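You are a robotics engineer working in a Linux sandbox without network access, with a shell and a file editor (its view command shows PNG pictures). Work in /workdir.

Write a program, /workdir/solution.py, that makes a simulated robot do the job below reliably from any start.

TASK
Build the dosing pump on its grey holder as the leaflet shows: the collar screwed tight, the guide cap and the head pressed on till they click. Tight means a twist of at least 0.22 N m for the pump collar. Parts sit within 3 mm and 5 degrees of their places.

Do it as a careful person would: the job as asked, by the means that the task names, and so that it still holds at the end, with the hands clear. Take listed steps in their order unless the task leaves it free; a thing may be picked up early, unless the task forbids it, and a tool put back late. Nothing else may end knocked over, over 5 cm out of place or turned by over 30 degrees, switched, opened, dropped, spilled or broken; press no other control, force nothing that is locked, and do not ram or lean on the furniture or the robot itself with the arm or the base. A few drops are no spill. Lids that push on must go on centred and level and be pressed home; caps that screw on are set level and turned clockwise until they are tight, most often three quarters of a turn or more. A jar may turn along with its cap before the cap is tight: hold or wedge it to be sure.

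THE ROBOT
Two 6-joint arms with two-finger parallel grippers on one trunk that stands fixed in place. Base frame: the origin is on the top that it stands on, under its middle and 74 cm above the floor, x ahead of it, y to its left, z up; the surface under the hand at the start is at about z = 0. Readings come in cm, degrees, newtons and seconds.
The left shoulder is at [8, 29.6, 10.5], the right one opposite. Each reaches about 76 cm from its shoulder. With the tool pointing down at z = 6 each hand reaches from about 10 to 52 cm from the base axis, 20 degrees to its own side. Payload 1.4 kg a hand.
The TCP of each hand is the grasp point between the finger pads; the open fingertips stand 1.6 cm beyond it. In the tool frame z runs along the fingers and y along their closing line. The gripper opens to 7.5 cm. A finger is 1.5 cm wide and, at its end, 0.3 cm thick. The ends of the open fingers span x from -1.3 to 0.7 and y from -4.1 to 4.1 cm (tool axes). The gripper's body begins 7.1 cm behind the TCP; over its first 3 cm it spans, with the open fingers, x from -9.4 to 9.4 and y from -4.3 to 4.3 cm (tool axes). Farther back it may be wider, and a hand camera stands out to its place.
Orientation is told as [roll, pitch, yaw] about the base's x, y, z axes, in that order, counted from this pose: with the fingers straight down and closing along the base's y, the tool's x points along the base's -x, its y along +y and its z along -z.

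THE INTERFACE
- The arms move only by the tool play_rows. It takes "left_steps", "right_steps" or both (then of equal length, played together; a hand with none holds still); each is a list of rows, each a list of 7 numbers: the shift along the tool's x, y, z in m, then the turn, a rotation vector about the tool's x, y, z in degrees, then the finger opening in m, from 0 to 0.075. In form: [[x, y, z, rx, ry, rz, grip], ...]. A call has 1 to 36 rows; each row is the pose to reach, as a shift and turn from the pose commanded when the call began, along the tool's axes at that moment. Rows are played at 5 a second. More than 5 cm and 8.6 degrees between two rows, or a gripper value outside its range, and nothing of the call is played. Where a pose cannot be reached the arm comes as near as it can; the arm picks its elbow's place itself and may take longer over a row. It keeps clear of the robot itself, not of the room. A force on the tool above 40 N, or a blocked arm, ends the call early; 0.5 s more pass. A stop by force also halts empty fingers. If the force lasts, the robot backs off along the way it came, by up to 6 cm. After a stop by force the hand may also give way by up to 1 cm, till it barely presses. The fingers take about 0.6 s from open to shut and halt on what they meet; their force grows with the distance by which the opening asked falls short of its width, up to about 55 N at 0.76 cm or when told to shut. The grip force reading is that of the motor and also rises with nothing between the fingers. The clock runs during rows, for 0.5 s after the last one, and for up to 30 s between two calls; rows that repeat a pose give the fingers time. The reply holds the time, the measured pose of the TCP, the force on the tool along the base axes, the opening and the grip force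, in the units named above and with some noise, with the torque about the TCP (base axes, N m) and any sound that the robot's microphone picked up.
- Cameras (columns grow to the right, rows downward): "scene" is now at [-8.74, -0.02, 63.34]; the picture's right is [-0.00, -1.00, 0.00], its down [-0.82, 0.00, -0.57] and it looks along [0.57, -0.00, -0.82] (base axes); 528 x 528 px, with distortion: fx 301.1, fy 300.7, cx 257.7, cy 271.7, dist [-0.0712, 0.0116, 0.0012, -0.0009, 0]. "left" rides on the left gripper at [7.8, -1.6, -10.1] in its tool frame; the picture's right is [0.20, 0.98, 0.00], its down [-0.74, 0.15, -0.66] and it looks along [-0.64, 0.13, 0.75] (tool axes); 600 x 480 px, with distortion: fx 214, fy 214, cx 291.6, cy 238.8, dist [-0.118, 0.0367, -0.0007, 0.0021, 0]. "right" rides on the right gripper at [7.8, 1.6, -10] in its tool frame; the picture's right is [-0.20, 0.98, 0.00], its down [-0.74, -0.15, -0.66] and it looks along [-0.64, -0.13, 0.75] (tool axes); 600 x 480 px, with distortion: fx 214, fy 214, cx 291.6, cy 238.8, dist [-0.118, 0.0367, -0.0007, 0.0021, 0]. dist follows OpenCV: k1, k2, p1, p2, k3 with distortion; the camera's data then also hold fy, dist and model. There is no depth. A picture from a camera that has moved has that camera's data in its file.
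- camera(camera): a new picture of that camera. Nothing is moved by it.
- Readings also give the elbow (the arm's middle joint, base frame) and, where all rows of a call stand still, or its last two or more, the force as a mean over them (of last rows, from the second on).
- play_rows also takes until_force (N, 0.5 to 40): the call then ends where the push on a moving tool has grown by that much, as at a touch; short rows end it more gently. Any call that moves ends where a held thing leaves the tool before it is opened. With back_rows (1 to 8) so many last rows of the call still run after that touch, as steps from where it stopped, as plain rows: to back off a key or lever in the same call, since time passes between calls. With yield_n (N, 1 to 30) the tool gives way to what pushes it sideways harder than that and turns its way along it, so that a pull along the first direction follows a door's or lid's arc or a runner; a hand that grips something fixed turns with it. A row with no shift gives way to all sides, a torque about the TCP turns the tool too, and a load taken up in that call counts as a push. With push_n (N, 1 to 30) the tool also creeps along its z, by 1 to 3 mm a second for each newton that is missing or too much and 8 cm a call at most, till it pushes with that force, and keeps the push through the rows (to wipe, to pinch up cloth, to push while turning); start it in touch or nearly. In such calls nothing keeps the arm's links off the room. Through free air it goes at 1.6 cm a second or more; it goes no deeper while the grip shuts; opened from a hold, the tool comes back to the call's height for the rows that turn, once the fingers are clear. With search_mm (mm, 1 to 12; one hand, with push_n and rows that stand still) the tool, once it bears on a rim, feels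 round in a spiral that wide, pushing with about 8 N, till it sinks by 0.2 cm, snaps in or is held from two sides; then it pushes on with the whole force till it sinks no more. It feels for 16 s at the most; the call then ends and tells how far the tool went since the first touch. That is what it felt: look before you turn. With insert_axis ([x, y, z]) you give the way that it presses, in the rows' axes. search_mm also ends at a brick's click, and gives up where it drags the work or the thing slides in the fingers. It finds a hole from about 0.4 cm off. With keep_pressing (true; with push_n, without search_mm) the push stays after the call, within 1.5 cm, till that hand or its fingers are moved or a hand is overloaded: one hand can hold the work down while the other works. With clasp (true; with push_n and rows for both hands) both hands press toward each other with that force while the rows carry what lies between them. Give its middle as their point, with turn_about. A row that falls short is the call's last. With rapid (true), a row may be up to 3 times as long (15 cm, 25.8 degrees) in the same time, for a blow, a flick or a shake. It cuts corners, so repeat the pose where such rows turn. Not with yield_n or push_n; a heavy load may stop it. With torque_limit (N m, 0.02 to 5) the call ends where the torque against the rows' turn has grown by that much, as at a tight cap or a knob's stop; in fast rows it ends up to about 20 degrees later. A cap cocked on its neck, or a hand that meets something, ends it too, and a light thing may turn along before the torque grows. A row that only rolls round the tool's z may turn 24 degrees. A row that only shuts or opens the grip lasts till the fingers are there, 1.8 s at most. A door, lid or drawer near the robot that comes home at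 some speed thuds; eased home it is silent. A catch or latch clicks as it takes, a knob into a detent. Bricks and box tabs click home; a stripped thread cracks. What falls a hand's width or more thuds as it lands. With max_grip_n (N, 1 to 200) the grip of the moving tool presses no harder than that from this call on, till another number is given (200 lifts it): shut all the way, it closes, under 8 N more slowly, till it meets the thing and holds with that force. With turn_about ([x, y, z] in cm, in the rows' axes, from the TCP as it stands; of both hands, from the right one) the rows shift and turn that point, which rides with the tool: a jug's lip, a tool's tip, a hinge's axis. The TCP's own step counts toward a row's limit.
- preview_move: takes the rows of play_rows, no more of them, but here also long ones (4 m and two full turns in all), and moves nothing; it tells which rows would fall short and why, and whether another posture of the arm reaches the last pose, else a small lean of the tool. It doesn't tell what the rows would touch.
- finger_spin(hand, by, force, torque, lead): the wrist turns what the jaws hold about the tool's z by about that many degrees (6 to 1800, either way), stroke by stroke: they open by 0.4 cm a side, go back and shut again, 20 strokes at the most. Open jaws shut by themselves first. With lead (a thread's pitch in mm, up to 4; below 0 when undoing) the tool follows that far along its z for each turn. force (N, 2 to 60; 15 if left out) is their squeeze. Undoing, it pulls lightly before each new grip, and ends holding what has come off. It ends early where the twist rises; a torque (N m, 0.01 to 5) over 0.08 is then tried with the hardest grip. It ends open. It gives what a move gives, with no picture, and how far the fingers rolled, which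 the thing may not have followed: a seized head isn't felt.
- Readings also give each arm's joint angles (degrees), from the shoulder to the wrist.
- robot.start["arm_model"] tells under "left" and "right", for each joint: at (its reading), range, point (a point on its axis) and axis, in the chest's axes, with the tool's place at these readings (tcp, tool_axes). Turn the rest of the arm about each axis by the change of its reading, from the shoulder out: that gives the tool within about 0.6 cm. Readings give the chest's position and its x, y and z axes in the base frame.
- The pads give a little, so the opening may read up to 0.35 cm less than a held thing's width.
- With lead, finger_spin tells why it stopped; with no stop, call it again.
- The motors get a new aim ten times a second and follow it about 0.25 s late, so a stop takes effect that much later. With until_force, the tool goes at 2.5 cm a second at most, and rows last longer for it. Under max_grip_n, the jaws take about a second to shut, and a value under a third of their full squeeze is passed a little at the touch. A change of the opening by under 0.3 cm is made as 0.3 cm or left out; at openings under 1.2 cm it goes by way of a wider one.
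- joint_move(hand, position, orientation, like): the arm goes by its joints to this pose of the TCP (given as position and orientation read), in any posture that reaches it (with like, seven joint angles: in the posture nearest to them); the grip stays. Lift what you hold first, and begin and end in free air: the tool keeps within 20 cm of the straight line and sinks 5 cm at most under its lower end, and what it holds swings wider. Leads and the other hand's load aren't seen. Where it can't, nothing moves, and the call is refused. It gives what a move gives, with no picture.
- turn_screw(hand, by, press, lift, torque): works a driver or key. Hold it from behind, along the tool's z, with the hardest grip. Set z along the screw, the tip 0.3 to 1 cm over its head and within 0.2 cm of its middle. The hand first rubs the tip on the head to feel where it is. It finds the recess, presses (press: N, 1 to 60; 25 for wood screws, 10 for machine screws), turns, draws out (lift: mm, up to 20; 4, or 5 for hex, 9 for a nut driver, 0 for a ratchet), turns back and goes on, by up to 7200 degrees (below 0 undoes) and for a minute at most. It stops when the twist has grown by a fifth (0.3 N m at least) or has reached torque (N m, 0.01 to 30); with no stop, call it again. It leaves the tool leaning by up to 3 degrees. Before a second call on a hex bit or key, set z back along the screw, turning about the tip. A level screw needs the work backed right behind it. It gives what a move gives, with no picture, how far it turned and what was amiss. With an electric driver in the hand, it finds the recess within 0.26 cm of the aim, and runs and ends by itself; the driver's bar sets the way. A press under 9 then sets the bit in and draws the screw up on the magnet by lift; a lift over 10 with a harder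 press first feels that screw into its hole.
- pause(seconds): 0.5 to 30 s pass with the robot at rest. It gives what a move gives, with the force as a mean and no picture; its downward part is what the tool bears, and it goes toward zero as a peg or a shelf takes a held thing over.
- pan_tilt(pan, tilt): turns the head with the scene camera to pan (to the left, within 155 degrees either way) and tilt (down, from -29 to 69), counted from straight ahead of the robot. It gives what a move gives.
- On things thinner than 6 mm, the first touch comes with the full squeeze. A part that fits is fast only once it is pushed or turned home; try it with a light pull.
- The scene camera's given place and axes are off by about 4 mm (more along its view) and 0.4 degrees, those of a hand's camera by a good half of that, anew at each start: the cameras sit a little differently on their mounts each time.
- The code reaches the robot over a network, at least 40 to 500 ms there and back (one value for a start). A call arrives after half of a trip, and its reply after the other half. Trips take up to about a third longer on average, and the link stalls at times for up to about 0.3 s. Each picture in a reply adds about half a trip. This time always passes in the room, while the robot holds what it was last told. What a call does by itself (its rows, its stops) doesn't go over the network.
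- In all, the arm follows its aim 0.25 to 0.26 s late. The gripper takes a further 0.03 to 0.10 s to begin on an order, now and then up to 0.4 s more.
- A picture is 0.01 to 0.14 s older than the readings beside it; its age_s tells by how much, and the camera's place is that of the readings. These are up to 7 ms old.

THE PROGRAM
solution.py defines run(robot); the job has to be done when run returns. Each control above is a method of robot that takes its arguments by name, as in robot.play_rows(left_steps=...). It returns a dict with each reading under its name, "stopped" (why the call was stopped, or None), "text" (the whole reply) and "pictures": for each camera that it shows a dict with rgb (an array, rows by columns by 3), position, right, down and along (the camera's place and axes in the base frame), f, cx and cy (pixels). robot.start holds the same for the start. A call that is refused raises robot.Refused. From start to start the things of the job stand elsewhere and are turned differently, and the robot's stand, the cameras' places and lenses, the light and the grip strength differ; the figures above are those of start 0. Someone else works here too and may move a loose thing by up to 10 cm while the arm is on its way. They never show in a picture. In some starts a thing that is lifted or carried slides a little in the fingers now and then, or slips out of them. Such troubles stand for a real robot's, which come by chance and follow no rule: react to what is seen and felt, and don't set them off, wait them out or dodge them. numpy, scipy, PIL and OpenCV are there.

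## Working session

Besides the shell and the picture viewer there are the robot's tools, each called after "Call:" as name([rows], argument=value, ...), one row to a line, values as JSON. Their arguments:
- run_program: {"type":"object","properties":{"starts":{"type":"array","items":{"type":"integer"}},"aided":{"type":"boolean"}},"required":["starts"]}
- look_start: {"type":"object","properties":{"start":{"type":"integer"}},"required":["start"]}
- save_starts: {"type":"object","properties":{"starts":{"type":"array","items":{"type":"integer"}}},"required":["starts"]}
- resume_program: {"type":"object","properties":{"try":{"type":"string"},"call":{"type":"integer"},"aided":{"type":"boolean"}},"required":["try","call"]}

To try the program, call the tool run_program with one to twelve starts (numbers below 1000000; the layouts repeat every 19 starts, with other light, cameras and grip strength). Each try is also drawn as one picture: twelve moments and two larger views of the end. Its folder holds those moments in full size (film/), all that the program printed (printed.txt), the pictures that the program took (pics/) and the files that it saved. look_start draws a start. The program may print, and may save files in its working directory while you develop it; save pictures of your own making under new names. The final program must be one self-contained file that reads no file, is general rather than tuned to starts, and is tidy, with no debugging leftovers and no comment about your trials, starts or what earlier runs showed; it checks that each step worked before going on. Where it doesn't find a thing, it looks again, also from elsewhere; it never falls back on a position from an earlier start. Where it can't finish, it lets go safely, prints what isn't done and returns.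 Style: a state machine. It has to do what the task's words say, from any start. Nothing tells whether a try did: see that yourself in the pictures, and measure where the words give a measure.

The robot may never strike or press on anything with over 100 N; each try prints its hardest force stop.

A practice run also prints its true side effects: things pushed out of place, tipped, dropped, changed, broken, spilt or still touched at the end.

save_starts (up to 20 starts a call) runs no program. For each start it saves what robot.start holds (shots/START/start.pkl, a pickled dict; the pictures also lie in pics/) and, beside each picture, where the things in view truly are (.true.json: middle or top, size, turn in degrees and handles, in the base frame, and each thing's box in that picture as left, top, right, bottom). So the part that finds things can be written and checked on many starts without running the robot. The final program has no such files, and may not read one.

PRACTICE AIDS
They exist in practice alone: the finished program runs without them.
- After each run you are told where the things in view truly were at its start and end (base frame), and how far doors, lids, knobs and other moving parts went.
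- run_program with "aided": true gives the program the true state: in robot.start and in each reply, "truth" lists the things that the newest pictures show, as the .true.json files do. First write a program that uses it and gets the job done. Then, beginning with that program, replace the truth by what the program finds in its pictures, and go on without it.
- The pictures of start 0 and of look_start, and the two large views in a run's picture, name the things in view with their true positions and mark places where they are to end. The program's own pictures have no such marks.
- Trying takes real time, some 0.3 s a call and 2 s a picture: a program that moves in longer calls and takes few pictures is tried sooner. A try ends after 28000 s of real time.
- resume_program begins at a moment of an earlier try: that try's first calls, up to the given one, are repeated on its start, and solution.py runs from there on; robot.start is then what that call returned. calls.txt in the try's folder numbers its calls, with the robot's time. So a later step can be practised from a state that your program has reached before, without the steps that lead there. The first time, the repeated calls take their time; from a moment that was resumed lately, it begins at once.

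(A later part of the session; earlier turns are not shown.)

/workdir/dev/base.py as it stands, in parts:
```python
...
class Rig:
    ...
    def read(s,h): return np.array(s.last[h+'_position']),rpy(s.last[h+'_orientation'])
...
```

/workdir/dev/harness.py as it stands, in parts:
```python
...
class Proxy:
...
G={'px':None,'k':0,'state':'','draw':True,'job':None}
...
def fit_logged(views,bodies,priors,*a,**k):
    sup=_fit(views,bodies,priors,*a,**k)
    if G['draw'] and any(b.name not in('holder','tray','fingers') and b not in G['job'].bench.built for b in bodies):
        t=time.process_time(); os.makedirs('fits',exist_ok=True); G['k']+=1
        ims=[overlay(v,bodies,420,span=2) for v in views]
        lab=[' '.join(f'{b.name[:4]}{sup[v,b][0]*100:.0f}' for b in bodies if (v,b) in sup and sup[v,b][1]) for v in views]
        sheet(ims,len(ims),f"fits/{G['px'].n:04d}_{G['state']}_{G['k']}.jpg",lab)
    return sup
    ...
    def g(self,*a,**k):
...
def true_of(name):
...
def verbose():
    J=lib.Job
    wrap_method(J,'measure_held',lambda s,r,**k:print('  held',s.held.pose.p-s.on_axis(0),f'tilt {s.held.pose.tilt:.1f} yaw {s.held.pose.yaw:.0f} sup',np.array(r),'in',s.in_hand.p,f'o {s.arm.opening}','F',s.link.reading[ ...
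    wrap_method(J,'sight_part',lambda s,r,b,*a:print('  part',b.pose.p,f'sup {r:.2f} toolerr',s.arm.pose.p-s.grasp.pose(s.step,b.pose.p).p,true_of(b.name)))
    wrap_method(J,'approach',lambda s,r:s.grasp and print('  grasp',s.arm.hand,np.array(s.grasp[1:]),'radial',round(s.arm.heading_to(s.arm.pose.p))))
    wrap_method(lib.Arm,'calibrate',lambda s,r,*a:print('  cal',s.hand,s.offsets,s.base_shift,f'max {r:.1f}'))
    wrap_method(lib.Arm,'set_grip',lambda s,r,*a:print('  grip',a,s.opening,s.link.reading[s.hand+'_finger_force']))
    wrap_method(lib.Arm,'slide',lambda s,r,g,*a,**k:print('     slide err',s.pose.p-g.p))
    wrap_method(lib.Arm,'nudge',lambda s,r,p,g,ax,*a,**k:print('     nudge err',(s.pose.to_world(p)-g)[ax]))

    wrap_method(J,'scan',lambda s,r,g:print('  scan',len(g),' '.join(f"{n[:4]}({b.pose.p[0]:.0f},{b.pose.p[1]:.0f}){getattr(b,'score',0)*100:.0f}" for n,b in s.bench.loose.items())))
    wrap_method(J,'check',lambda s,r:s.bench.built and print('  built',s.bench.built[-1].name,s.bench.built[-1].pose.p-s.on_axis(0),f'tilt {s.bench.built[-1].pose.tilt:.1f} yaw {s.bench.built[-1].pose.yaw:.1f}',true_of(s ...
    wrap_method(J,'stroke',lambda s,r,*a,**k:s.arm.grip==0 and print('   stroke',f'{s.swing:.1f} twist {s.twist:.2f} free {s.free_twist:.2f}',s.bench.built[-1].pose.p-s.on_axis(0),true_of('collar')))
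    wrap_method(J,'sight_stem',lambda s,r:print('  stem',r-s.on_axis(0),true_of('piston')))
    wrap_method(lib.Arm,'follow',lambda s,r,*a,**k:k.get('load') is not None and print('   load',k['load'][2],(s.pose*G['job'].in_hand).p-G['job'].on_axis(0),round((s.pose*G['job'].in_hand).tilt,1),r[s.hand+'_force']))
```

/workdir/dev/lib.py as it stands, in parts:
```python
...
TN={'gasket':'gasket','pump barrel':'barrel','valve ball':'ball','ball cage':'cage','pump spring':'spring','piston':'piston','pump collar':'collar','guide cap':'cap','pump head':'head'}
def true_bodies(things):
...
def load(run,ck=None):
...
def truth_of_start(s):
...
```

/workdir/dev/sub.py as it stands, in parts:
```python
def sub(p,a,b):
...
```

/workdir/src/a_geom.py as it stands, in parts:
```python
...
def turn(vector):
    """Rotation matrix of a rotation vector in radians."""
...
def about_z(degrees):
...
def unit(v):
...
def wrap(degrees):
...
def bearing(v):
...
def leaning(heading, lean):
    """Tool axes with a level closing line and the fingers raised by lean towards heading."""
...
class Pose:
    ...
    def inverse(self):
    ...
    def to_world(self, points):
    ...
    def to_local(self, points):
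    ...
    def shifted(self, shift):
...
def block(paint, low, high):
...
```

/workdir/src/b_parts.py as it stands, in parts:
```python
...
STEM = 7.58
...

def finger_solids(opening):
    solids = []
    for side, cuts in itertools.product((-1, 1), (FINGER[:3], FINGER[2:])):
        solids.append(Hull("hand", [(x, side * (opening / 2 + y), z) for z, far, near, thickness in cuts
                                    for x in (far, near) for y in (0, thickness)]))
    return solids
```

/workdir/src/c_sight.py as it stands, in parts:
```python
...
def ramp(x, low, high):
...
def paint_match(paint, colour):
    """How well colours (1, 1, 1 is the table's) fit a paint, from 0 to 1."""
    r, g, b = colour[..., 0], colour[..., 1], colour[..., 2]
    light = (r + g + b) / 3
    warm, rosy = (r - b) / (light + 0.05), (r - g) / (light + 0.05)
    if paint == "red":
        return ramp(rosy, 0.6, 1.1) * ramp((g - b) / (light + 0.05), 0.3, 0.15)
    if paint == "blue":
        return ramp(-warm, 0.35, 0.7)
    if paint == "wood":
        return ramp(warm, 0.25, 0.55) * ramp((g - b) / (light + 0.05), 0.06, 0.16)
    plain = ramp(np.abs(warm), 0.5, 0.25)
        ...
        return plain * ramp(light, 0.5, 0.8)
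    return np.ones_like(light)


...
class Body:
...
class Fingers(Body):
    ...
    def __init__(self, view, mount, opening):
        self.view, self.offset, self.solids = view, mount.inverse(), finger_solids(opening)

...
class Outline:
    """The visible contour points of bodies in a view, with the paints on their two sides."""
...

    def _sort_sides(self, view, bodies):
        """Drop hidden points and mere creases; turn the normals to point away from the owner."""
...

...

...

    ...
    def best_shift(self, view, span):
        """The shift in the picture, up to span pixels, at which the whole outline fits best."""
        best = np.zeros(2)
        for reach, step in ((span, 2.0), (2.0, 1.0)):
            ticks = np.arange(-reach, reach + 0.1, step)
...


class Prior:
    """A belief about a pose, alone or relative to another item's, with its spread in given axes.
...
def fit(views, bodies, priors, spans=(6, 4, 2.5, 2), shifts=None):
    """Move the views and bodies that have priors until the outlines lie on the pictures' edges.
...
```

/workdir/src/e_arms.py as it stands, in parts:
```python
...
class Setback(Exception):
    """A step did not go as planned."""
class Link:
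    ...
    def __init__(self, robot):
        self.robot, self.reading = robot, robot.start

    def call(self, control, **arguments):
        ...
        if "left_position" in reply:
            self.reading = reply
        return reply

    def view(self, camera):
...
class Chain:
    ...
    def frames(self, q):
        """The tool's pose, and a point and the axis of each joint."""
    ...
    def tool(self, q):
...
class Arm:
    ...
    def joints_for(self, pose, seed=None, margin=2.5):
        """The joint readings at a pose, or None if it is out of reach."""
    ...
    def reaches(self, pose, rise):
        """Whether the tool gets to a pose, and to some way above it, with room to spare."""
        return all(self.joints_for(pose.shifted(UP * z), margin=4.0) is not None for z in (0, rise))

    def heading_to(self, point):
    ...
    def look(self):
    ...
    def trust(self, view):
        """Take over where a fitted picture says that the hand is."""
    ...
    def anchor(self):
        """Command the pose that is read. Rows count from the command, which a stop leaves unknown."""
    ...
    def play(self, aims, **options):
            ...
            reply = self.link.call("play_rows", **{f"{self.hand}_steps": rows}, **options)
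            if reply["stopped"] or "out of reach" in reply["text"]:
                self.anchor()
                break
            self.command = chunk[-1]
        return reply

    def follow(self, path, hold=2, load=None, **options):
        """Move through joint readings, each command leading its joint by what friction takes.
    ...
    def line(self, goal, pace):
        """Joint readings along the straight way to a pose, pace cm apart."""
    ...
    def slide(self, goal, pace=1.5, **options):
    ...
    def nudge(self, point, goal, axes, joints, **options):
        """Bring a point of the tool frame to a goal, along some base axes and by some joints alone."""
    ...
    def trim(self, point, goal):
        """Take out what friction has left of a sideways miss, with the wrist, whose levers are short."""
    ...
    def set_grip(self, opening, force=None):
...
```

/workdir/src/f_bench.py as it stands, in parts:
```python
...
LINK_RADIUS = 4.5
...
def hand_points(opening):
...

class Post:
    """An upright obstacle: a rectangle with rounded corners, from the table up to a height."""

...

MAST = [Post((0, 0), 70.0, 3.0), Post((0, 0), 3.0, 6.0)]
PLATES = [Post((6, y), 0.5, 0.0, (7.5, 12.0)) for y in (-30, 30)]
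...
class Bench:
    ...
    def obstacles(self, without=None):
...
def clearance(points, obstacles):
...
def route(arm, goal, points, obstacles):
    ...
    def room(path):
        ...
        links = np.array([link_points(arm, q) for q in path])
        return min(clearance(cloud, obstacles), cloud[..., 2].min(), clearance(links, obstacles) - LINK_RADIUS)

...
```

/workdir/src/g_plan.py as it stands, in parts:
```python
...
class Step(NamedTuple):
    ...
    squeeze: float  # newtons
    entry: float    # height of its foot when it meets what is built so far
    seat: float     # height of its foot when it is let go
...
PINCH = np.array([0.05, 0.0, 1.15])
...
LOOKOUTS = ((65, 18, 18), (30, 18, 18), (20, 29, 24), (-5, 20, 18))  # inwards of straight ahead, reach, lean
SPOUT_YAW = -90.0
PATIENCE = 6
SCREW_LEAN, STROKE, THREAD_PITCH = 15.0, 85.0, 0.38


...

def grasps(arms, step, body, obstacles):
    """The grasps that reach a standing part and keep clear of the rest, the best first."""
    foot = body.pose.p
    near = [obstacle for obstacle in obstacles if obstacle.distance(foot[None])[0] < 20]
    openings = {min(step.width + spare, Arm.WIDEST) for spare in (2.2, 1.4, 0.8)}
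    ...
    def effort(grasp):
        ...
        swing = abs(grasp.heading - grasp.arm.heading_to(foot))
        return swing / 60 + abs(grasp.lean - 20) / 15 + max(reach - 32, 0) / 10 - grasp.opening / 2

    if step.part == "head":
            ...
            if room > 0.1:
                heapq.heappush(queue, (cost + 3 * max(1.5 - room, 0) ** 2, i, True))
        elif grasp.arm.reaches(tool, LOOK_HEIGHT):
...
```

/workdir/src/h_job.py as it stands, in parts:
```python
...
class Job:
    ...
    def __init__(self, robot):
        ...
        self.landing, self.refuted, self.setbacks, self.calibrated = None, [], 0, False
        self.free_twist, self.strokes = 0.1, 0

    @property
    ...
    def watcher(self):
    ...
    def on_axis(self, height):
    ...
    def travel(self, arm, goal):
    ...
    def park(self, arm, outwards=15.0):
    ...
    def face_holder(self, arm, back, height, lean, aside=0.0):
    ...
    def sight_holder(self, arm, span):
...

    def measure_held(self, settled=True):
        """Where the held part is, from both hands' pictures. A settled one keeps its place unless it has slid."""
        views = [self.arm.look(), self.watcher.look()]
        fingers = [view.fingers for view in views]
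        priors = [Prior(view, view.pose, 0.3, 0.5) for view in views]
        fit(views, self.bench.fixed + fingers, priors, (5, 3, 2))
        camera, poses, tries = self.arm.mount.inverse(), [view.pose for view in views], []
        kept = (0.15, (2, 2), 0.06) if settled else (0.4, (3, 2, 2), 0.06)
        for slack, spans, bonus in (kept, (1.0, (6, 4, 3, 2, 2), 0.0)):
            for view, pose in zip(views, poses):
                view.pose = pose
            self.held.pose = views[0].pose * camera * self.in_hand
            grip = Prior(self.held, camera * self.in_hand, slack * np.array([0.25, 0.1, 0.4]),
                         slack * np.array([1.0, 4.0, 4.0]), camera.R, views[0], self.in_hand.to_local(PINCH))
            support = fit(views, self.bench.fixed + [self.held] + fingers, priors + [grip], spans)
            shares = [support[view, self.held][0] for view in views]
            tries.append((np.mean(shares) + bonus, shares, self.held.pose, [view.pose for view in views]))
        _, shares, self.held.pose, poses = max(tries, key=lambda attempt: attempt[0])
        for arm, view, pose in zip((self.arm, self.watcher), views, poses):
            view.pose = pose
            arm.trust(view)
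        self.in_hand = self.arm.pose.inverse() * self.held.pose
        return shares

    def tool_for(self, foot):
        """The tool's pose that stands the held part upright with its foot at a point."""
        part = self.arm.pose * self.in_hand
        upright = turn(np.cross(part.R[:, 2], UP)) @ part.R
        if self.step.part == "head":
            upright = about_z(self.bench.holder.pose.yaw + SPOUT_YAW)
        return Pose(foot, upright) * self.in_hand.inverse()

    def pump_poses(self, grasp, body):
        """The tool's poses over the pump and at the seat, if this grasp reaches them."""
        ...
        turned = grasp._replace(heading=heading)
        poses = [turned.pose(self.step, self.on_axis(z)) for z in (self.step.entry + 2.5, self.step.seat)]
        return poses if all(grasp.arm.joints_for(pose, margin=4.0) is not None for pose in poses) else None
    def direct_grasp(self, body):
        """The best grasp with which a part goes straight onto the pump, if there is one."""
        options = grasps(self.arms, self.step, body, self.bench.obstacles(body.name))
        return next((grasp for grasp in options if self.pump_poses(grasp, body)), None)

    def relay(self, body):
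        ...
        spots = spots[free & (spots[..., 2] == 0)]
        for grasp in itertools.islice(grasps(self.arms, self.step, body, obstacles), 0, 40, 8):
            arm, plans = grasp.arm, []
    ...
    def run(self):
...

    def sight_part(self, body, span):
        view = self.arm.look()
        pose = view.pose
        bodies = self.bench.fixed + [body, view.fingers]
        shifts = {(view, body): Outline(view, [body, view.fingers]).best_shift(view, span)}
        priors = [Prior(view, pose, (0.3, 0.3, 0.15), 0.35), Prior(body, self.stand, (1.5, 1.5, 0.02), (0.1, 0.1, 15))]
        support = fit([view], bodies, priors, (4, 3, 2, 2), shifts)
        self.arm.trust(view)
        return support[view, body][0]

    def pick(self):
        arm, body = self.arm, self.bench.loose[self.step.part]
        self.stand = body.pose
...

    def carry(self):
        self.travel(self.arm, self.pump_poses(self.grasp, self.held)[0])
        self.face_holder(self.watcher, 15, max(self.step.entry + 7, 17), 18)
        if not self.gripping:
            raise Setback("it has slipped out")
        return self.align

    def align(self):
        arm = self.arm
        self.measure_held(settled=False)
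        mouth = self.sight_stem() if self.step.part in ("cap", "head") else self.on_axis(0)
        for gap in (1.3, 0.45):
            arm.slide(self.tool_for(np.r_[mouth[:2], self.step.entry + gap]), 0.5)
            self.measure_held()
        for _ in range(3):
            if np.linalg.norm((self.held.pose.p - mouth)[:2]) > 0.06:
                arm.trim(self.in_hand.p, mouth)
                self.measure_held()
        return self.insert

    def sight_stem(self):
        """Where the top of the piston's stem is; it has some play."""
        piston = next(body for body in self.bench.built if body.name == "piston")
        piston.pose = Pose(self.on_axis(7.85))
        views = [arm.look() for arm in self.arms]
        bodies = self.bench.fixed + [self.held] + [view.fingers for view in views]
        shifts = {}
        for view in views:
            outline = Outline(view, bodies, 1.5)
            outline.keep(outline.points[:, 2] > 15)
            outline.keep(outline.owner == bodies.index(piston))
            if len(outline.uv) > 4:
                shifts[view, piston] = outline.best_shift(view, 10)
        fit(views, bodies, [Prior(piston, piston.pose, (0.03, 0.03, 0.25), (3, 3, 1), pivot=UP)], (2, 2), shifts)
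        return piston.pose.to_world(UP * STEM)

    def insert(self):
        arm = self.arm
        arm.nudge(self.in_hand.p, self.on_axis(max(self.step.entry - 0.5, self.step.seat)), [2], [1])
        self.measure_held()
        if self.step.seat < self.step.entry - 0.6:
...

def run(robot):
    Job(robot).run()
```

View /workdir/view/a.png

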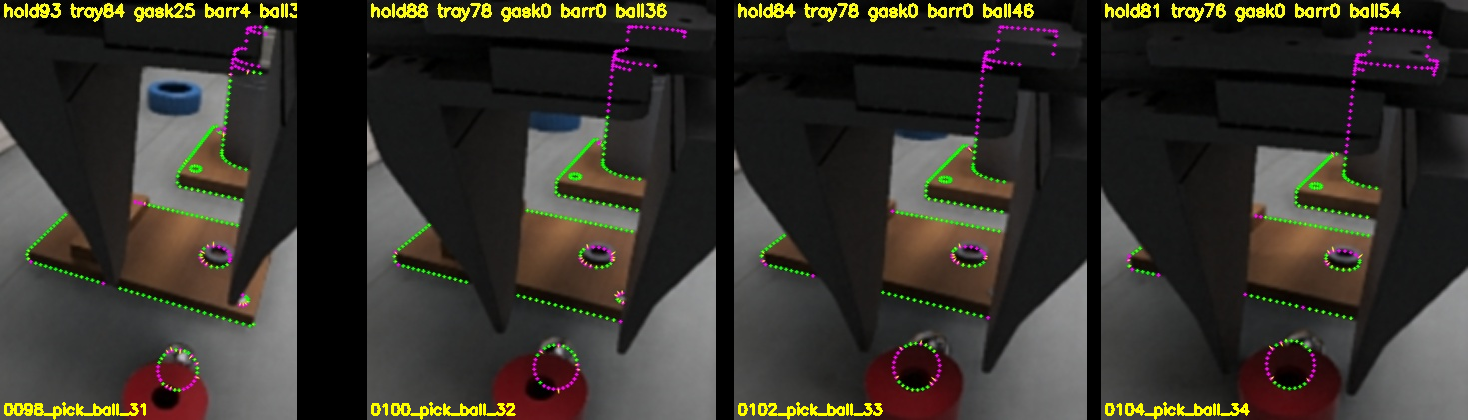

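```bash
cd /workdir && git init -q . 2>/dev/null; printf 'runs\nshots\nview\npics\nstart0\n__pycache__\n*.pkl\n' > .gitignore; git add -A >/dev/null 2>&1; git -c user.name=a -c user.email=a@b commit -qm "first whole runs" ; cd dev && python - <<'E'
from sub import sub
# geometry / sight
sub('b_parts.py','''def finger_solids(opening):
    solids = []
''','''GRIPPER = block("hand", (-9.4, -4.3, -10.0), (0.7, 4.3, -6.0))


def finger_solids(opening):
    solids = []
''')
sub('c_sight.py','''mount.inverse(), finger_solids(opening)''','''mount.inverse(), finger_solids(opening) + [GRIPPER]''')
sub('c_sight.py','''    return np.ones_like(light)
''','''    return ramp(np.ptp(colour, axis=-1) / (light + 0.05), 0.9, 0.45)
''')
# arms
sub('e_arms.py','''        self.robot, self.reading = robot, robot.start
''','''        self.robot, self.reading, self.clicked = robot, robot.start, False
''')
sub('e_arms.py','''            self.reading = reply
''','''            self.reading = reply
        self.clicked |= any(line.startswith("heard") and ("snap" in line or "click" in line) for line in reply["text"].splitlines())
''')
sub('e_arms.py','''        return all(self.joints_for(pose.shifted(UP * z), margin=4.0) is not None for z in (0, rise))
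''','''        postures = (self.joints_for(pose.shifted(UP * z), margin=4.0) for z in (0, rise))
        return all(q is not None and self.own_room(q) > 0 for q in postures)

    def own_room(self, q):
        """How far the open hand is from where the robot stops it for its own base and upper arm."""
        tool, (base, shoulder, elbow, *_), _ = self.chain.frames(q)
        return min(cKDTree(np.linspace(a, b, 12)).query(tool.to_world(OPEN_HAND))[0].min() - keep
                   for a, b, keep in ((base * [1, 1, 0], base + 4 * UP, 8.2), (shoulder, elbow, 6.0)))
''')
sub('e_arms.py','''            if reply["stopped"] or "out of reach" in reply["text"]:
                self.anchor()
                break
''','''            if reply["stopped"] or "out of reach" in reply["text"]:
                self.anchor()
                if not reply["stopped"] and np.linalg.norm(self.command.p - chunk[-1].p) > 2.0:
                    raise Setback(f"the {self.hand} arm fell short")
                break
''')
sub('f_bench.py','''class Post:
''','''OPEN_HAND = hand_points(7.5)


class Post:
''')
sub('f_bench.py','''        return min(clearance(cloud, obstacles), cloud[..., 2].min(), clearance(links, obstacles) - LINK_RADIUS)''',
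'''        return min(clearance(cloud, obstacles), cloud[..., 2].min(), clearance(links, obstacles) - LINK_RADIUS,
                   2.0 + min(map(arm.own_room, path)))''')
sub('f_bench.py','''Post((0, 0), 3.0, 6.0)]''','''Post((0, 0), 3.5, 0.0, (6.0, 6.0))]''')
# plan
s=open('/workdir/src/g_plan.py').read()
a=s.index('    entry: float'); b=s.index('PINCH =')
s=s[:a]+'''    over: float     # height of its foot when it is just clear of what is built so far
    entry: float    # ... when it has to be well centred
    seat: float     # ... to which it is lowered
    rest: float     # ... when it is in place; 0 if it drops out of sight
    aside: float = 0.0  # from its axis to the wall by which it is taken


STEPS = [
    Step("gasket", 0.6, -0.2, 12, 8.1, 8.1, 8.0, 8.0, aside=2.15),
    Step("barrel", 3.52, 7.3, 25, 8.3, 8.3, 1.76, 1.8),
    Step("ball", 1.6, 0.25, 15, 10.1, 10.1, 10.1, 0),
    Step("cage", 2.95, 0.95, 15, 10.1, 10.1, 9.35, 0),
    Step("spring", 2.6, 1.7, 10, 10.1, 10.1, 8.7, 0),
    Step("piston", 1.3, 5.4, 25, 10.1, 10.1, 8.2, 7.85),
    Step("collar", 5.68, 0.75, 25, 15.7, 8.7, 7.55, 7.7),
    Step("cap", 4.2, 0.3, 40, 15.7, 14.5, 9.3, 9.3),
    Step("head", 3.96, 1.3, 40, 15.7, 15.6, 14.2, 13.95),
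]
'''+s[b:]
open('/workdir/src/g_plan.py','w').write(s)
sub('g_plan.py','''                heapq.heappush(queue, (cost + 3 * max(1.5 - room, 0) ** 2, i, True))''',
'''                sight = middle + np.arange(1.5, 10, 0.5)[:, None] * unit(tool.to_world(grasp.arm.mount.p) - middle)
                hidden = np.clip(0.8 - clearance(sight, near), 0, 1)
                heapq.heappush(queue, (cost + 3 * max(1.5 - room, 0) ** 2 + 3 * hidden, i, True))''')
sub('g_plan.py','''    foot = body.pose.p
''','''    foot, middle = body.pose.p, body.pose.p + UP * max(step.tip, 0.8)
''')
sub('g_plan.py','''def grasps(arms, step, body, obstacles):
    """The grasps that reach a standing part and keep clear of the rest, the best first."""''','''def grasps(arms, step, body, obstacles, failed):
    """The grasps that reach a standing part and keep clear of the rest, the best first; unlike ones that failed."""''')
sub('g_plan.py','''        return swing / 60 + abs(grasp.lean - 20) / 15 + max(reach - 32, 0) / 10 - grasp.opening / 2
''','''        tried = sum(other.arm is grasp.arm and abs(other.heading - grasp.heading) < 25 for other in failed)
        return swing / 60 + abs(grasp.lean - 20) / 15 + max(reach - 32, 0) / 10 - grasp.opening / 2 + 0.8 * tried
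''')
# job
sub('h_job.py','''self.bench.obstacles(body.name))
        return next''','''self.bench.obstacles(body.name), self.failed)
        return next''')
sub('h_job.py','''grasps(self.arms, self.step, body, obstacles), 0, 40, 8)''','''grasps(self.arms, self.step, body, obstacles, self.failed), 0, 40, 8)''')
sub('h_job.py','''(self.step.entry + 2.5, self.step.seat)]''','''(self.step.over + 2.5, self.step.seat)]''')
sub('h_job.py','''        self.free_twist, self.strokes = 0.1, 0
''','''        self.failed, self.free_twists = [], []
''')
s=open('/workdir/src/h_job.py').read()
a=s.index('    def measure_held('); b=s.index('    def tool_for(')
s=s[:a]+'''    def measure_held(self, settled=True):
        """Where the held part is, from both hands' pictures. A settled one keeps its place unless it has slid."""
        if not self.gripping:
            raise Setback("it has slipped out")
        views = [self.arm.look(), self.watcher.look()]
        fingers = [view.fingers for view in views]
        priors = [Prior(view, view.pose, 0.3, 0.5) for view in views]
        fit(views, self.bench.fixed + fingers, priors, (5, 3, 2))
        camera, poses, tries = self.arm.mount.inverse(), [view.pose for view in views], []
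        bodies = self.bench.fixed + [self.held] + fingers
        kept = (0.15, (2, 2), 0, 0.06) if settled else (0.4, (3, 2, 2), 0, 0.06)
        for slack, spans, reach, bonus in (kept, (1.0, (6, 4, 3, 2, 2), 0, 0.0), (2.5, (4, 3, 2, 2), 18, -0.05)):
            if reach and max(tries)[0] > 0.72:
                break
            for view, pose in zip(views, poses):
                view.pose = pose
            self.held.pose = views[0].pose * camera * self.in_hand
            shifts = {(view, self.held): Outline(view, bodies).of(bodies.index(self.held)).best_shift(view, reach)
                      for view in views if reach}
            grip = Prior(self.held, camera * self.in_hand, slack * np.array([0.25, 0.1, 0.4]),
                         slack * np.array([1.0, 4.0, 4.0]), camera.R, views[0], self.in_hand.to_local(PINCH))
            support = fit(views, bodies, priors + [grip], spans, shifts)
            shares = [support[view, self.held][0] for view in views]
            tries.append((np.mean(shares) + bonus, shares, slack, self.held.pose, [view.pose for view in views]))
        _, shares, _, self.held.pose, poses = max(tries)
        for arm, view, pose in zip((self.arm, self.watcher), views, poses):
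            view.pose = pose
            arm.trust(view)
        self.in_hand = self.arm.pose.inverse() * self.held.pose
        return shares

'''+s[b:]
a=s.index('    def sight_part('); b=s.index('    def pick(')
s=s[:a]+'''    def sight_part(self, body, span):
        """Fit a standing part and its neighbours to the hand's picture. Returns the share of its outline found."""
        view = self.arm.look()
        group = [other for other in self.bench.loose.values() if np.linalg.norm(other.pose.p - body.pose.p) < 6]
        shift = Outline(view, group + [view.fingers]).best_shift(view, span)
        priors = [Prior(view, view.pose, (0.3, 0.3, 0.15), 0.35)]
        priors += [Prior(b, self.stand if b is body else b.pose, (1.5, 1.5, 0.02), (0.1, 0.1, 15)) for b in group]
        support = fit([view], self.bench.fixed + group + [view.fingers], priors, (4, 3, 2, 2), {(view, b): shift for b in group})
        self.arm.trust(view)
        return support[view, body][0]

'''+s[b:]
a=s.index('    def carry('); b=s.index('def run(robot)')
s=s[:a]+'''    def carry(self):
        self.travel(self.arm, self.pump_poses(self.grasp, self.held)[0])
        self.face_holder(self.watcher, 15, max(self.step.over + 7, 17), 18)
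        return self.align

    def align(self):
        arm = self.arm
        self.link.clicked = False
        self.measure_held(settled=False)
        mouth = self.sight_stem()[0] if self.step.part in ("cap", "head") else self.on_axis(0)
        for height in sorted({self.step.over + 1.3, min(self.step.over, self.step.entry + 2) + 1.3, self.step.entry + 0.45})[::-1]:
            arm.slide(self.tool_for(np.r_[mouth[:2], height]), 0.5)
            self.measure_held()
        for _ in range(3):
            if np.linalg.norm((self.held.pose.p - mouth)[:2]) > 0.06:
                arm.trim(self.in_hand.p, mouth)
                self.measure_held()
        if np.linalg.norm((self.held.pose.p - mouth)[:2]) > 0.3:
            raise Setback("it does not come over the middle")
        return self.insert

    def sight_stem(self):
        """Where the top of the piston's stem is, which has some play, and the share of its outline found."""
        piston = next(body for body in self.bench.built if body.name == "piston")
        piston.pose = Pose(self.on_axis(7.85))
        views = [arm.look() for arm in self.arms]
        bodies = self.bench.fixed + ([self.held] if self.held else []) + [view.fingers for view in views]
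        shifts = {}
        for view in views:
            outline = Outline(view, bodies, 1.5).of(bodies.index(piston))
            outline.keep(outline.points[:, 2] > 15)
            if len(outline.uv) > 4:
                shifts[view, piston] = outline.best_shift(view, 10)
        support = fit(views, bodies, [Prior(piston, piston.pose, (0.03, 0.03, 0.25), (3, 3, 1), pivot=UP)], (2, 2), shifts)
        return piston.pose.to_world(UP * STEM), max(support[view, piston][0] for view in views)

    def insert(self):
        arm, step = self.arm, self.step
        arm.nudge(self.in_hand.p, self.on_axis(max(step.entry - 0.5, step.seat)), [2], [1])
        self.measure_held()
        for height in sorted({max(step.entry - 2.0, step.seat), step.seat})[::-1]:
            for slack in (0.15, 0.45):
                if self.held.pose.p[2] > height + slack:
                    arm.slide(self.tool_for(self.on_axis(height)), 0.4)
                    self.measure_held()
            if self.held.pose.p[2] > height + 0.65 and not (step.part in ("cap", "head") and height == step.seat):
                raise Setback("it does not go down")
        return self.press if step.part in ("cap", "head") else self.let_go

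    def press(self):
        arm = self.arm
        arm.set_grip(0, 200)
        for force in range(4, 37, 3):
            if not self.link.clicked:
                goal = self.tool_for(self.on_axis((arm.pose * self.in_hand).p[2]))
                arm.follow(arm.line(goal, 1.0)[-1:], hold=3, load=-UP * force)
        arm.follow([arm.q])
        if not self.link.clicked:
            raise Setback("it does not click")
        self.measure_held()
        for _ in range(2):
            if self.step.part == "head" and abs(wrap(self.held.pose.yaw - self.bench.holder.pose.yaw - SPOUT_YAW)) > 2.0:
                arm.slide(self.tool_for(self.on_axis(self.step.rest)), 0.3)
                self.measure_held()
        return self.let_go

    def let_go(self):
        arm = self.arm
        arm.set_grip(self.step.width + 1.2)
        arm.slide(arm.pose.shifted(UP * 3.0))
        self.held = None
        return self.check if self.step.rest else self.peek

    def peek(self):
        arm = self.arm
        self.park(self.watcher)
        for swing, lean in itertools.product((0, 30, -30, 60, -60), (12, 16, 20)):
            heading = arm.heading_to(self.on_axis(0)) + swing
            eye = self.on_axis(21.5) - about_z(heading) @ [0.17 * lean, 0, 0]
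            goal = Pose(eye, leaning(heading, lean)) * Pose(-arm.mount.p)
            if arm.reaches(goal, 0):
                self.travel(arm, goal)
                self.peeked = self.sight_holder(arm, 10)
                break
        return self.done

    def check(self):
        step = self.step
        body = Body(step.part, Pose(self.on_axis(step.rest), about_z(self.bench.holder.pose.yaw + SPOUT_YAW)))
        views = [self.arm.look(), self.watcher.look()]
        fingers = [view.fingers for view in views]
        priors = [Prior(view, view.pose, 0.3, 0.5) for view in views]
        fit(views, self.bench.fixed + [body] + fingers, priors + [Prior(body, body.pose, 0.3, (3, 3, 5))], (5, 4, 3, 2, 2))
        self.bench.built.append(body)
        if step.part == "piston":
            self.sight_stem()
        return self.screw if step.part == "collar" else self.done

    def done(self):
        self.todo.pop(0)
        self.setbacks, self.failed, self.grasp = 0, [], None
        return self.find if self.todo else self.finish

    def collar_pose(self, swing, sunk=0.0):
        heading = self.arm.heading_to(self.on_axis(0)) + swing
        foot = self.on_axis(self.bench.built[-1].pose.p[2] - sunk)
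        return self.grasp._replace(heading=heading, lean=SCREW_LEAN).pose(self.step, foot)

    @property
    def swing(self):
        return wrap(bearing(-self.arm.pose.R[:, 0]) - self.arm.heading_to(self.on_axis(0)))

    def stroke(self, end, pace, lead=0.0, **options):
        """Turn the hand about the pump's axis, sinking by lead for each turn."""
        arm, start, path = self.arm, self.swing, [self.arm.q]
        for swing in np.linspace(start, end, int(abs(end - start) / pace) + 2)[1:]:
            path.append(arm.joints_for(self.collar_pose(swing, lead * (start - swing) / 360), path[-1], margin=0))
            if path[-1] is None:
                raise Setback("the wrist does not get round the collar")
        return arm.follow(path[1:], **options)

    @property
    def twist(self):
        return self.link.reading[f"{self.arm.hand}_ft_torque"][2]

    def take_collar(self, swing):
        """Open the hand, turn it back and grip the collar anew, lightly enough to spare the thread."""
        arm, collar = self.arm, self.bench.built[-1]
        arm.set_grip(7.2)
        arm.slide(self.collar_pose(self.swing))
        self.stroke(swing, 7.0)
        view = arm.look()
        priors = [Prior(view, view.pose, 0.3, 0.5), Prior(collar, collar.pose, (0.1, 0.1, 0.5), (2, 2, 1))]
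        fit([view], self.bench.fixed + [view.fingers], priors, (5, 3, 2, 2))
        arm.trust(view)
        arm.slide(self.collar_pose(swing), 0.5)
        arm.set_grip(0, 14)

    def screw(self):
        self.park(self.watcher)
        if len(self.free_twists) > 9:
            raise Setback("it does not get tight")
        self.take_collar(STROKE)
        if self.stroke(-STROKE, 5.5, THREAD_PITCH, torque_limit=0.3)["stopped"]:
            return self.tighten
        self.free_twists.append(self.twist)
        return self.screw

    def tighten(self):
        """Turn on in small steps till the twist, less the wrist's own friction, is well past what is asked."""
        wanted = TIGHT + 0.13 + np.median(self.free_twists or [0.1])
        self.take_collar(30.0)
        aim = self.swing
        for squeeze in (14, 19, 24):
            self.arm.set_grip(0, squeeze)
            for _ in range(8):
                aim -= 1.3
                self.stroke(aim, 5.0, hold=3)
                if self.twist > wanted:
                    self.arm.follow([self.arm.q])
                    self.arm.set_grip(7.2)
                    self.arm.slide(self.arm.pose.shifted(UP * 3.0))
                    return self.done
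        self.free_twists.append(min(self.twist, 0.15))
        return self.screw

    def finish(self):
        for arm in self.arms:
            self.park(arm)

    def recover(self):
        if not self.calibrated:
            return self.start
        if self.bench.built and self.bench.built[-1].name == self.step.part == "collar":
            return self.screw
        if self.held and self.gripping:
            self.arm.slide(self.arm.pose.shifted(UP * 3.0))
            return self.put_down if self.landing else self.carry
        self.held = None
        if self.grasp:
            self.failed.append(self.grasp)
            self.arm.set_grip(max(self.grasp.opening, self.arm.opening))
            if self.arm.pose.p[2] < 7:
                self.arm.slide(self.arm.pose.shifted(UP * 3.0))
        return self.find


'''+s[b:]
open('/workdir/src/h_job.py','w').write(s)
sub('g_plan.py','''SCREW_LEAN, STROKE, THREAD_PITCH = 15.0, 85.0, 0.38''','''SCREW_LEAN, STROKE, THREAD_PITCH = 15.0, 85.0, 0.38
TIGHT = 0.22  # N m''')
sub('c_sight.py','''    def _sort_sides(self''','''    def of(self, owner):
        self.keep(self.owner == owner)
        return self

    def _sort_sides(self''')
sub('c_sight.py','''        best = np.zeros(2)
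        for reach, step in ((span, 2.0), (2.0, 1.0)):''','''        best = np.zeros(2)
        for reach, step in ((span, 2.0), (2.0, 1.0)) if len(self.uv) else ():''')
s=open('harness.py').read()
s=s.replace("free {s.free_twist:.2f}","free {np.median(s.free_twists or [0]):.2f}").replace("r-s.on_axis(0),true_of('piston')","r[0]-s.on_axis(0),round(r[1],2),true_of('piston')")
s=s.replace("sup[v,b][0]*100:.0f}' for b in bodies if (v,b) in sup and sup[v,b][1]) for v in views]","sup[v,b][0]*100:.0f}' for b in bodies if (v,b) in sup and sup[v,b][1]) for v in views]; G['sup']=sup")
s=s.replace("""yaw {s.bench.built[-1].pose.yaw:.1f}',true_of""","""yaw {s.bench.built[-1].pose.yaw:.1f}',[round(float(x[0]),2) for (v,b),x in G['sup'].items() if b is s.bench.built[-1]],true_of""")
open('harness.py','w').write(s)
E
grep -h "heard" ../runs/023_start0/out.txt | cut -c1-100; cat > t16.py <<'E'
from lib import *
import time
log,job=load('023_start1/',337); job.failed=[]
for a in job.arms:
    print('park room',a.own_room(a.q),[round(a.own_room(a.joints_for(Pose(a.chain.points[0]*[1,1,0]+about_z(0)@[r,0,19],leaning(0,l)))),1) for i,r,l in LOOKOUTS])
    for swing, lean in itertools.product((0, 30, -30, 60, -60), (12, 16, 20)):
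        heading = a.heading_to(job.on_axis(0)) + swing
        goal = Pose(job.on_axis(21.5) - about_z(heading) @ [0.17 * lean, 0, 0], leaning(heading, lean)) * Pose(-a.mount.p)
        if a.reaches(goal,0): print(swing,lean,goal.p,end='; ')
    print()
job.bench.built=[]
for s in range(19):
    B=true_bodies(truth_of_start(s).values()); T=truth_of_start(s); o=[]; t=time.time()
    tr=np.array(T['blue dish soap bottle']['centre'])*[1,1,0]-[8,35,0]; job.bench.holder.pose=Pose(tr); job.bench.tray.pose=Pose(tr+[3,12.55,0])
    L=[x for x in json.load(open(f'/workdir/shots/{s}/pics/000_scene.true.json'))['things'] if x['name']=='leaflet' and x['centre'][1]<40][0]; job.bench.leaflet.pose=Pose([L['centre'][0]-9.65,L['centre'][1],0])
    job.bench.strangers=[Post(x['centre'],x['foot_top_z'][1]+.5,max(x['size'][:2])/2+.3) for n,x in T.items() if n not in TN and n!='leaflet']
    job.bench.loose=dict(B); job.bench.built=[]
    for k,st in enumerate(STEPS):
        job.todo=STEPS[k:]
        if st.part not in B: continue
        b=B[st.part]; g=job.direct_grasp(b)
        if g:
            room=clearance(g.pose(st,b.pose.p).to_world(hand_points(g.opening)),job.bench.obstacles(st.part))
        o.append(f"{g.arm.hand[0]}{g.heading-g.arm.heading_to(b.pose.p):.0f}/{g.lean}"+(f"({room:.1f},{g.opening-st.width:.1f})" if room<1.2 or g.opening<min(7.5,st.width+2) else '') if g else 'NONE'); del job.bench.loose[st.part]
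        if st.rest: job.bench.built.append(Body(st.part,Pose(job.on_axis(st.rest))))
    print(s,*o,f'{time.time()-t:.0f}s')
E
python t16.py
```

```text
   [360 play_rows] None ['heard: snap']
   [420 play_rows] None ['heard: snap']bash: git: command not found
Traceback (most recent call last):
  File "/workdir/dev/t16.py", line 3, in <module>
    log,job=load('023_start1/',337); job.failed=[]
            ~~~~^^^^^^^^^^^^^^^^^^^
  File "/workdir/dev/lib.py", line 68, in load
    job=pickle.load(open(f'{d}/ck/{ck if ck is not None else cks[-1]}.pkl','rb'))[0]
        ~~~~~~~~~~~^^^^^^^^^^^^^^^^^^^^^^^^^^^^^^^^^^^^^^^^^^^^^^^^^^^^^^^^^^^^^^
TypeError: Step.__new__() missing 1 required positional argument: 'rest'
```

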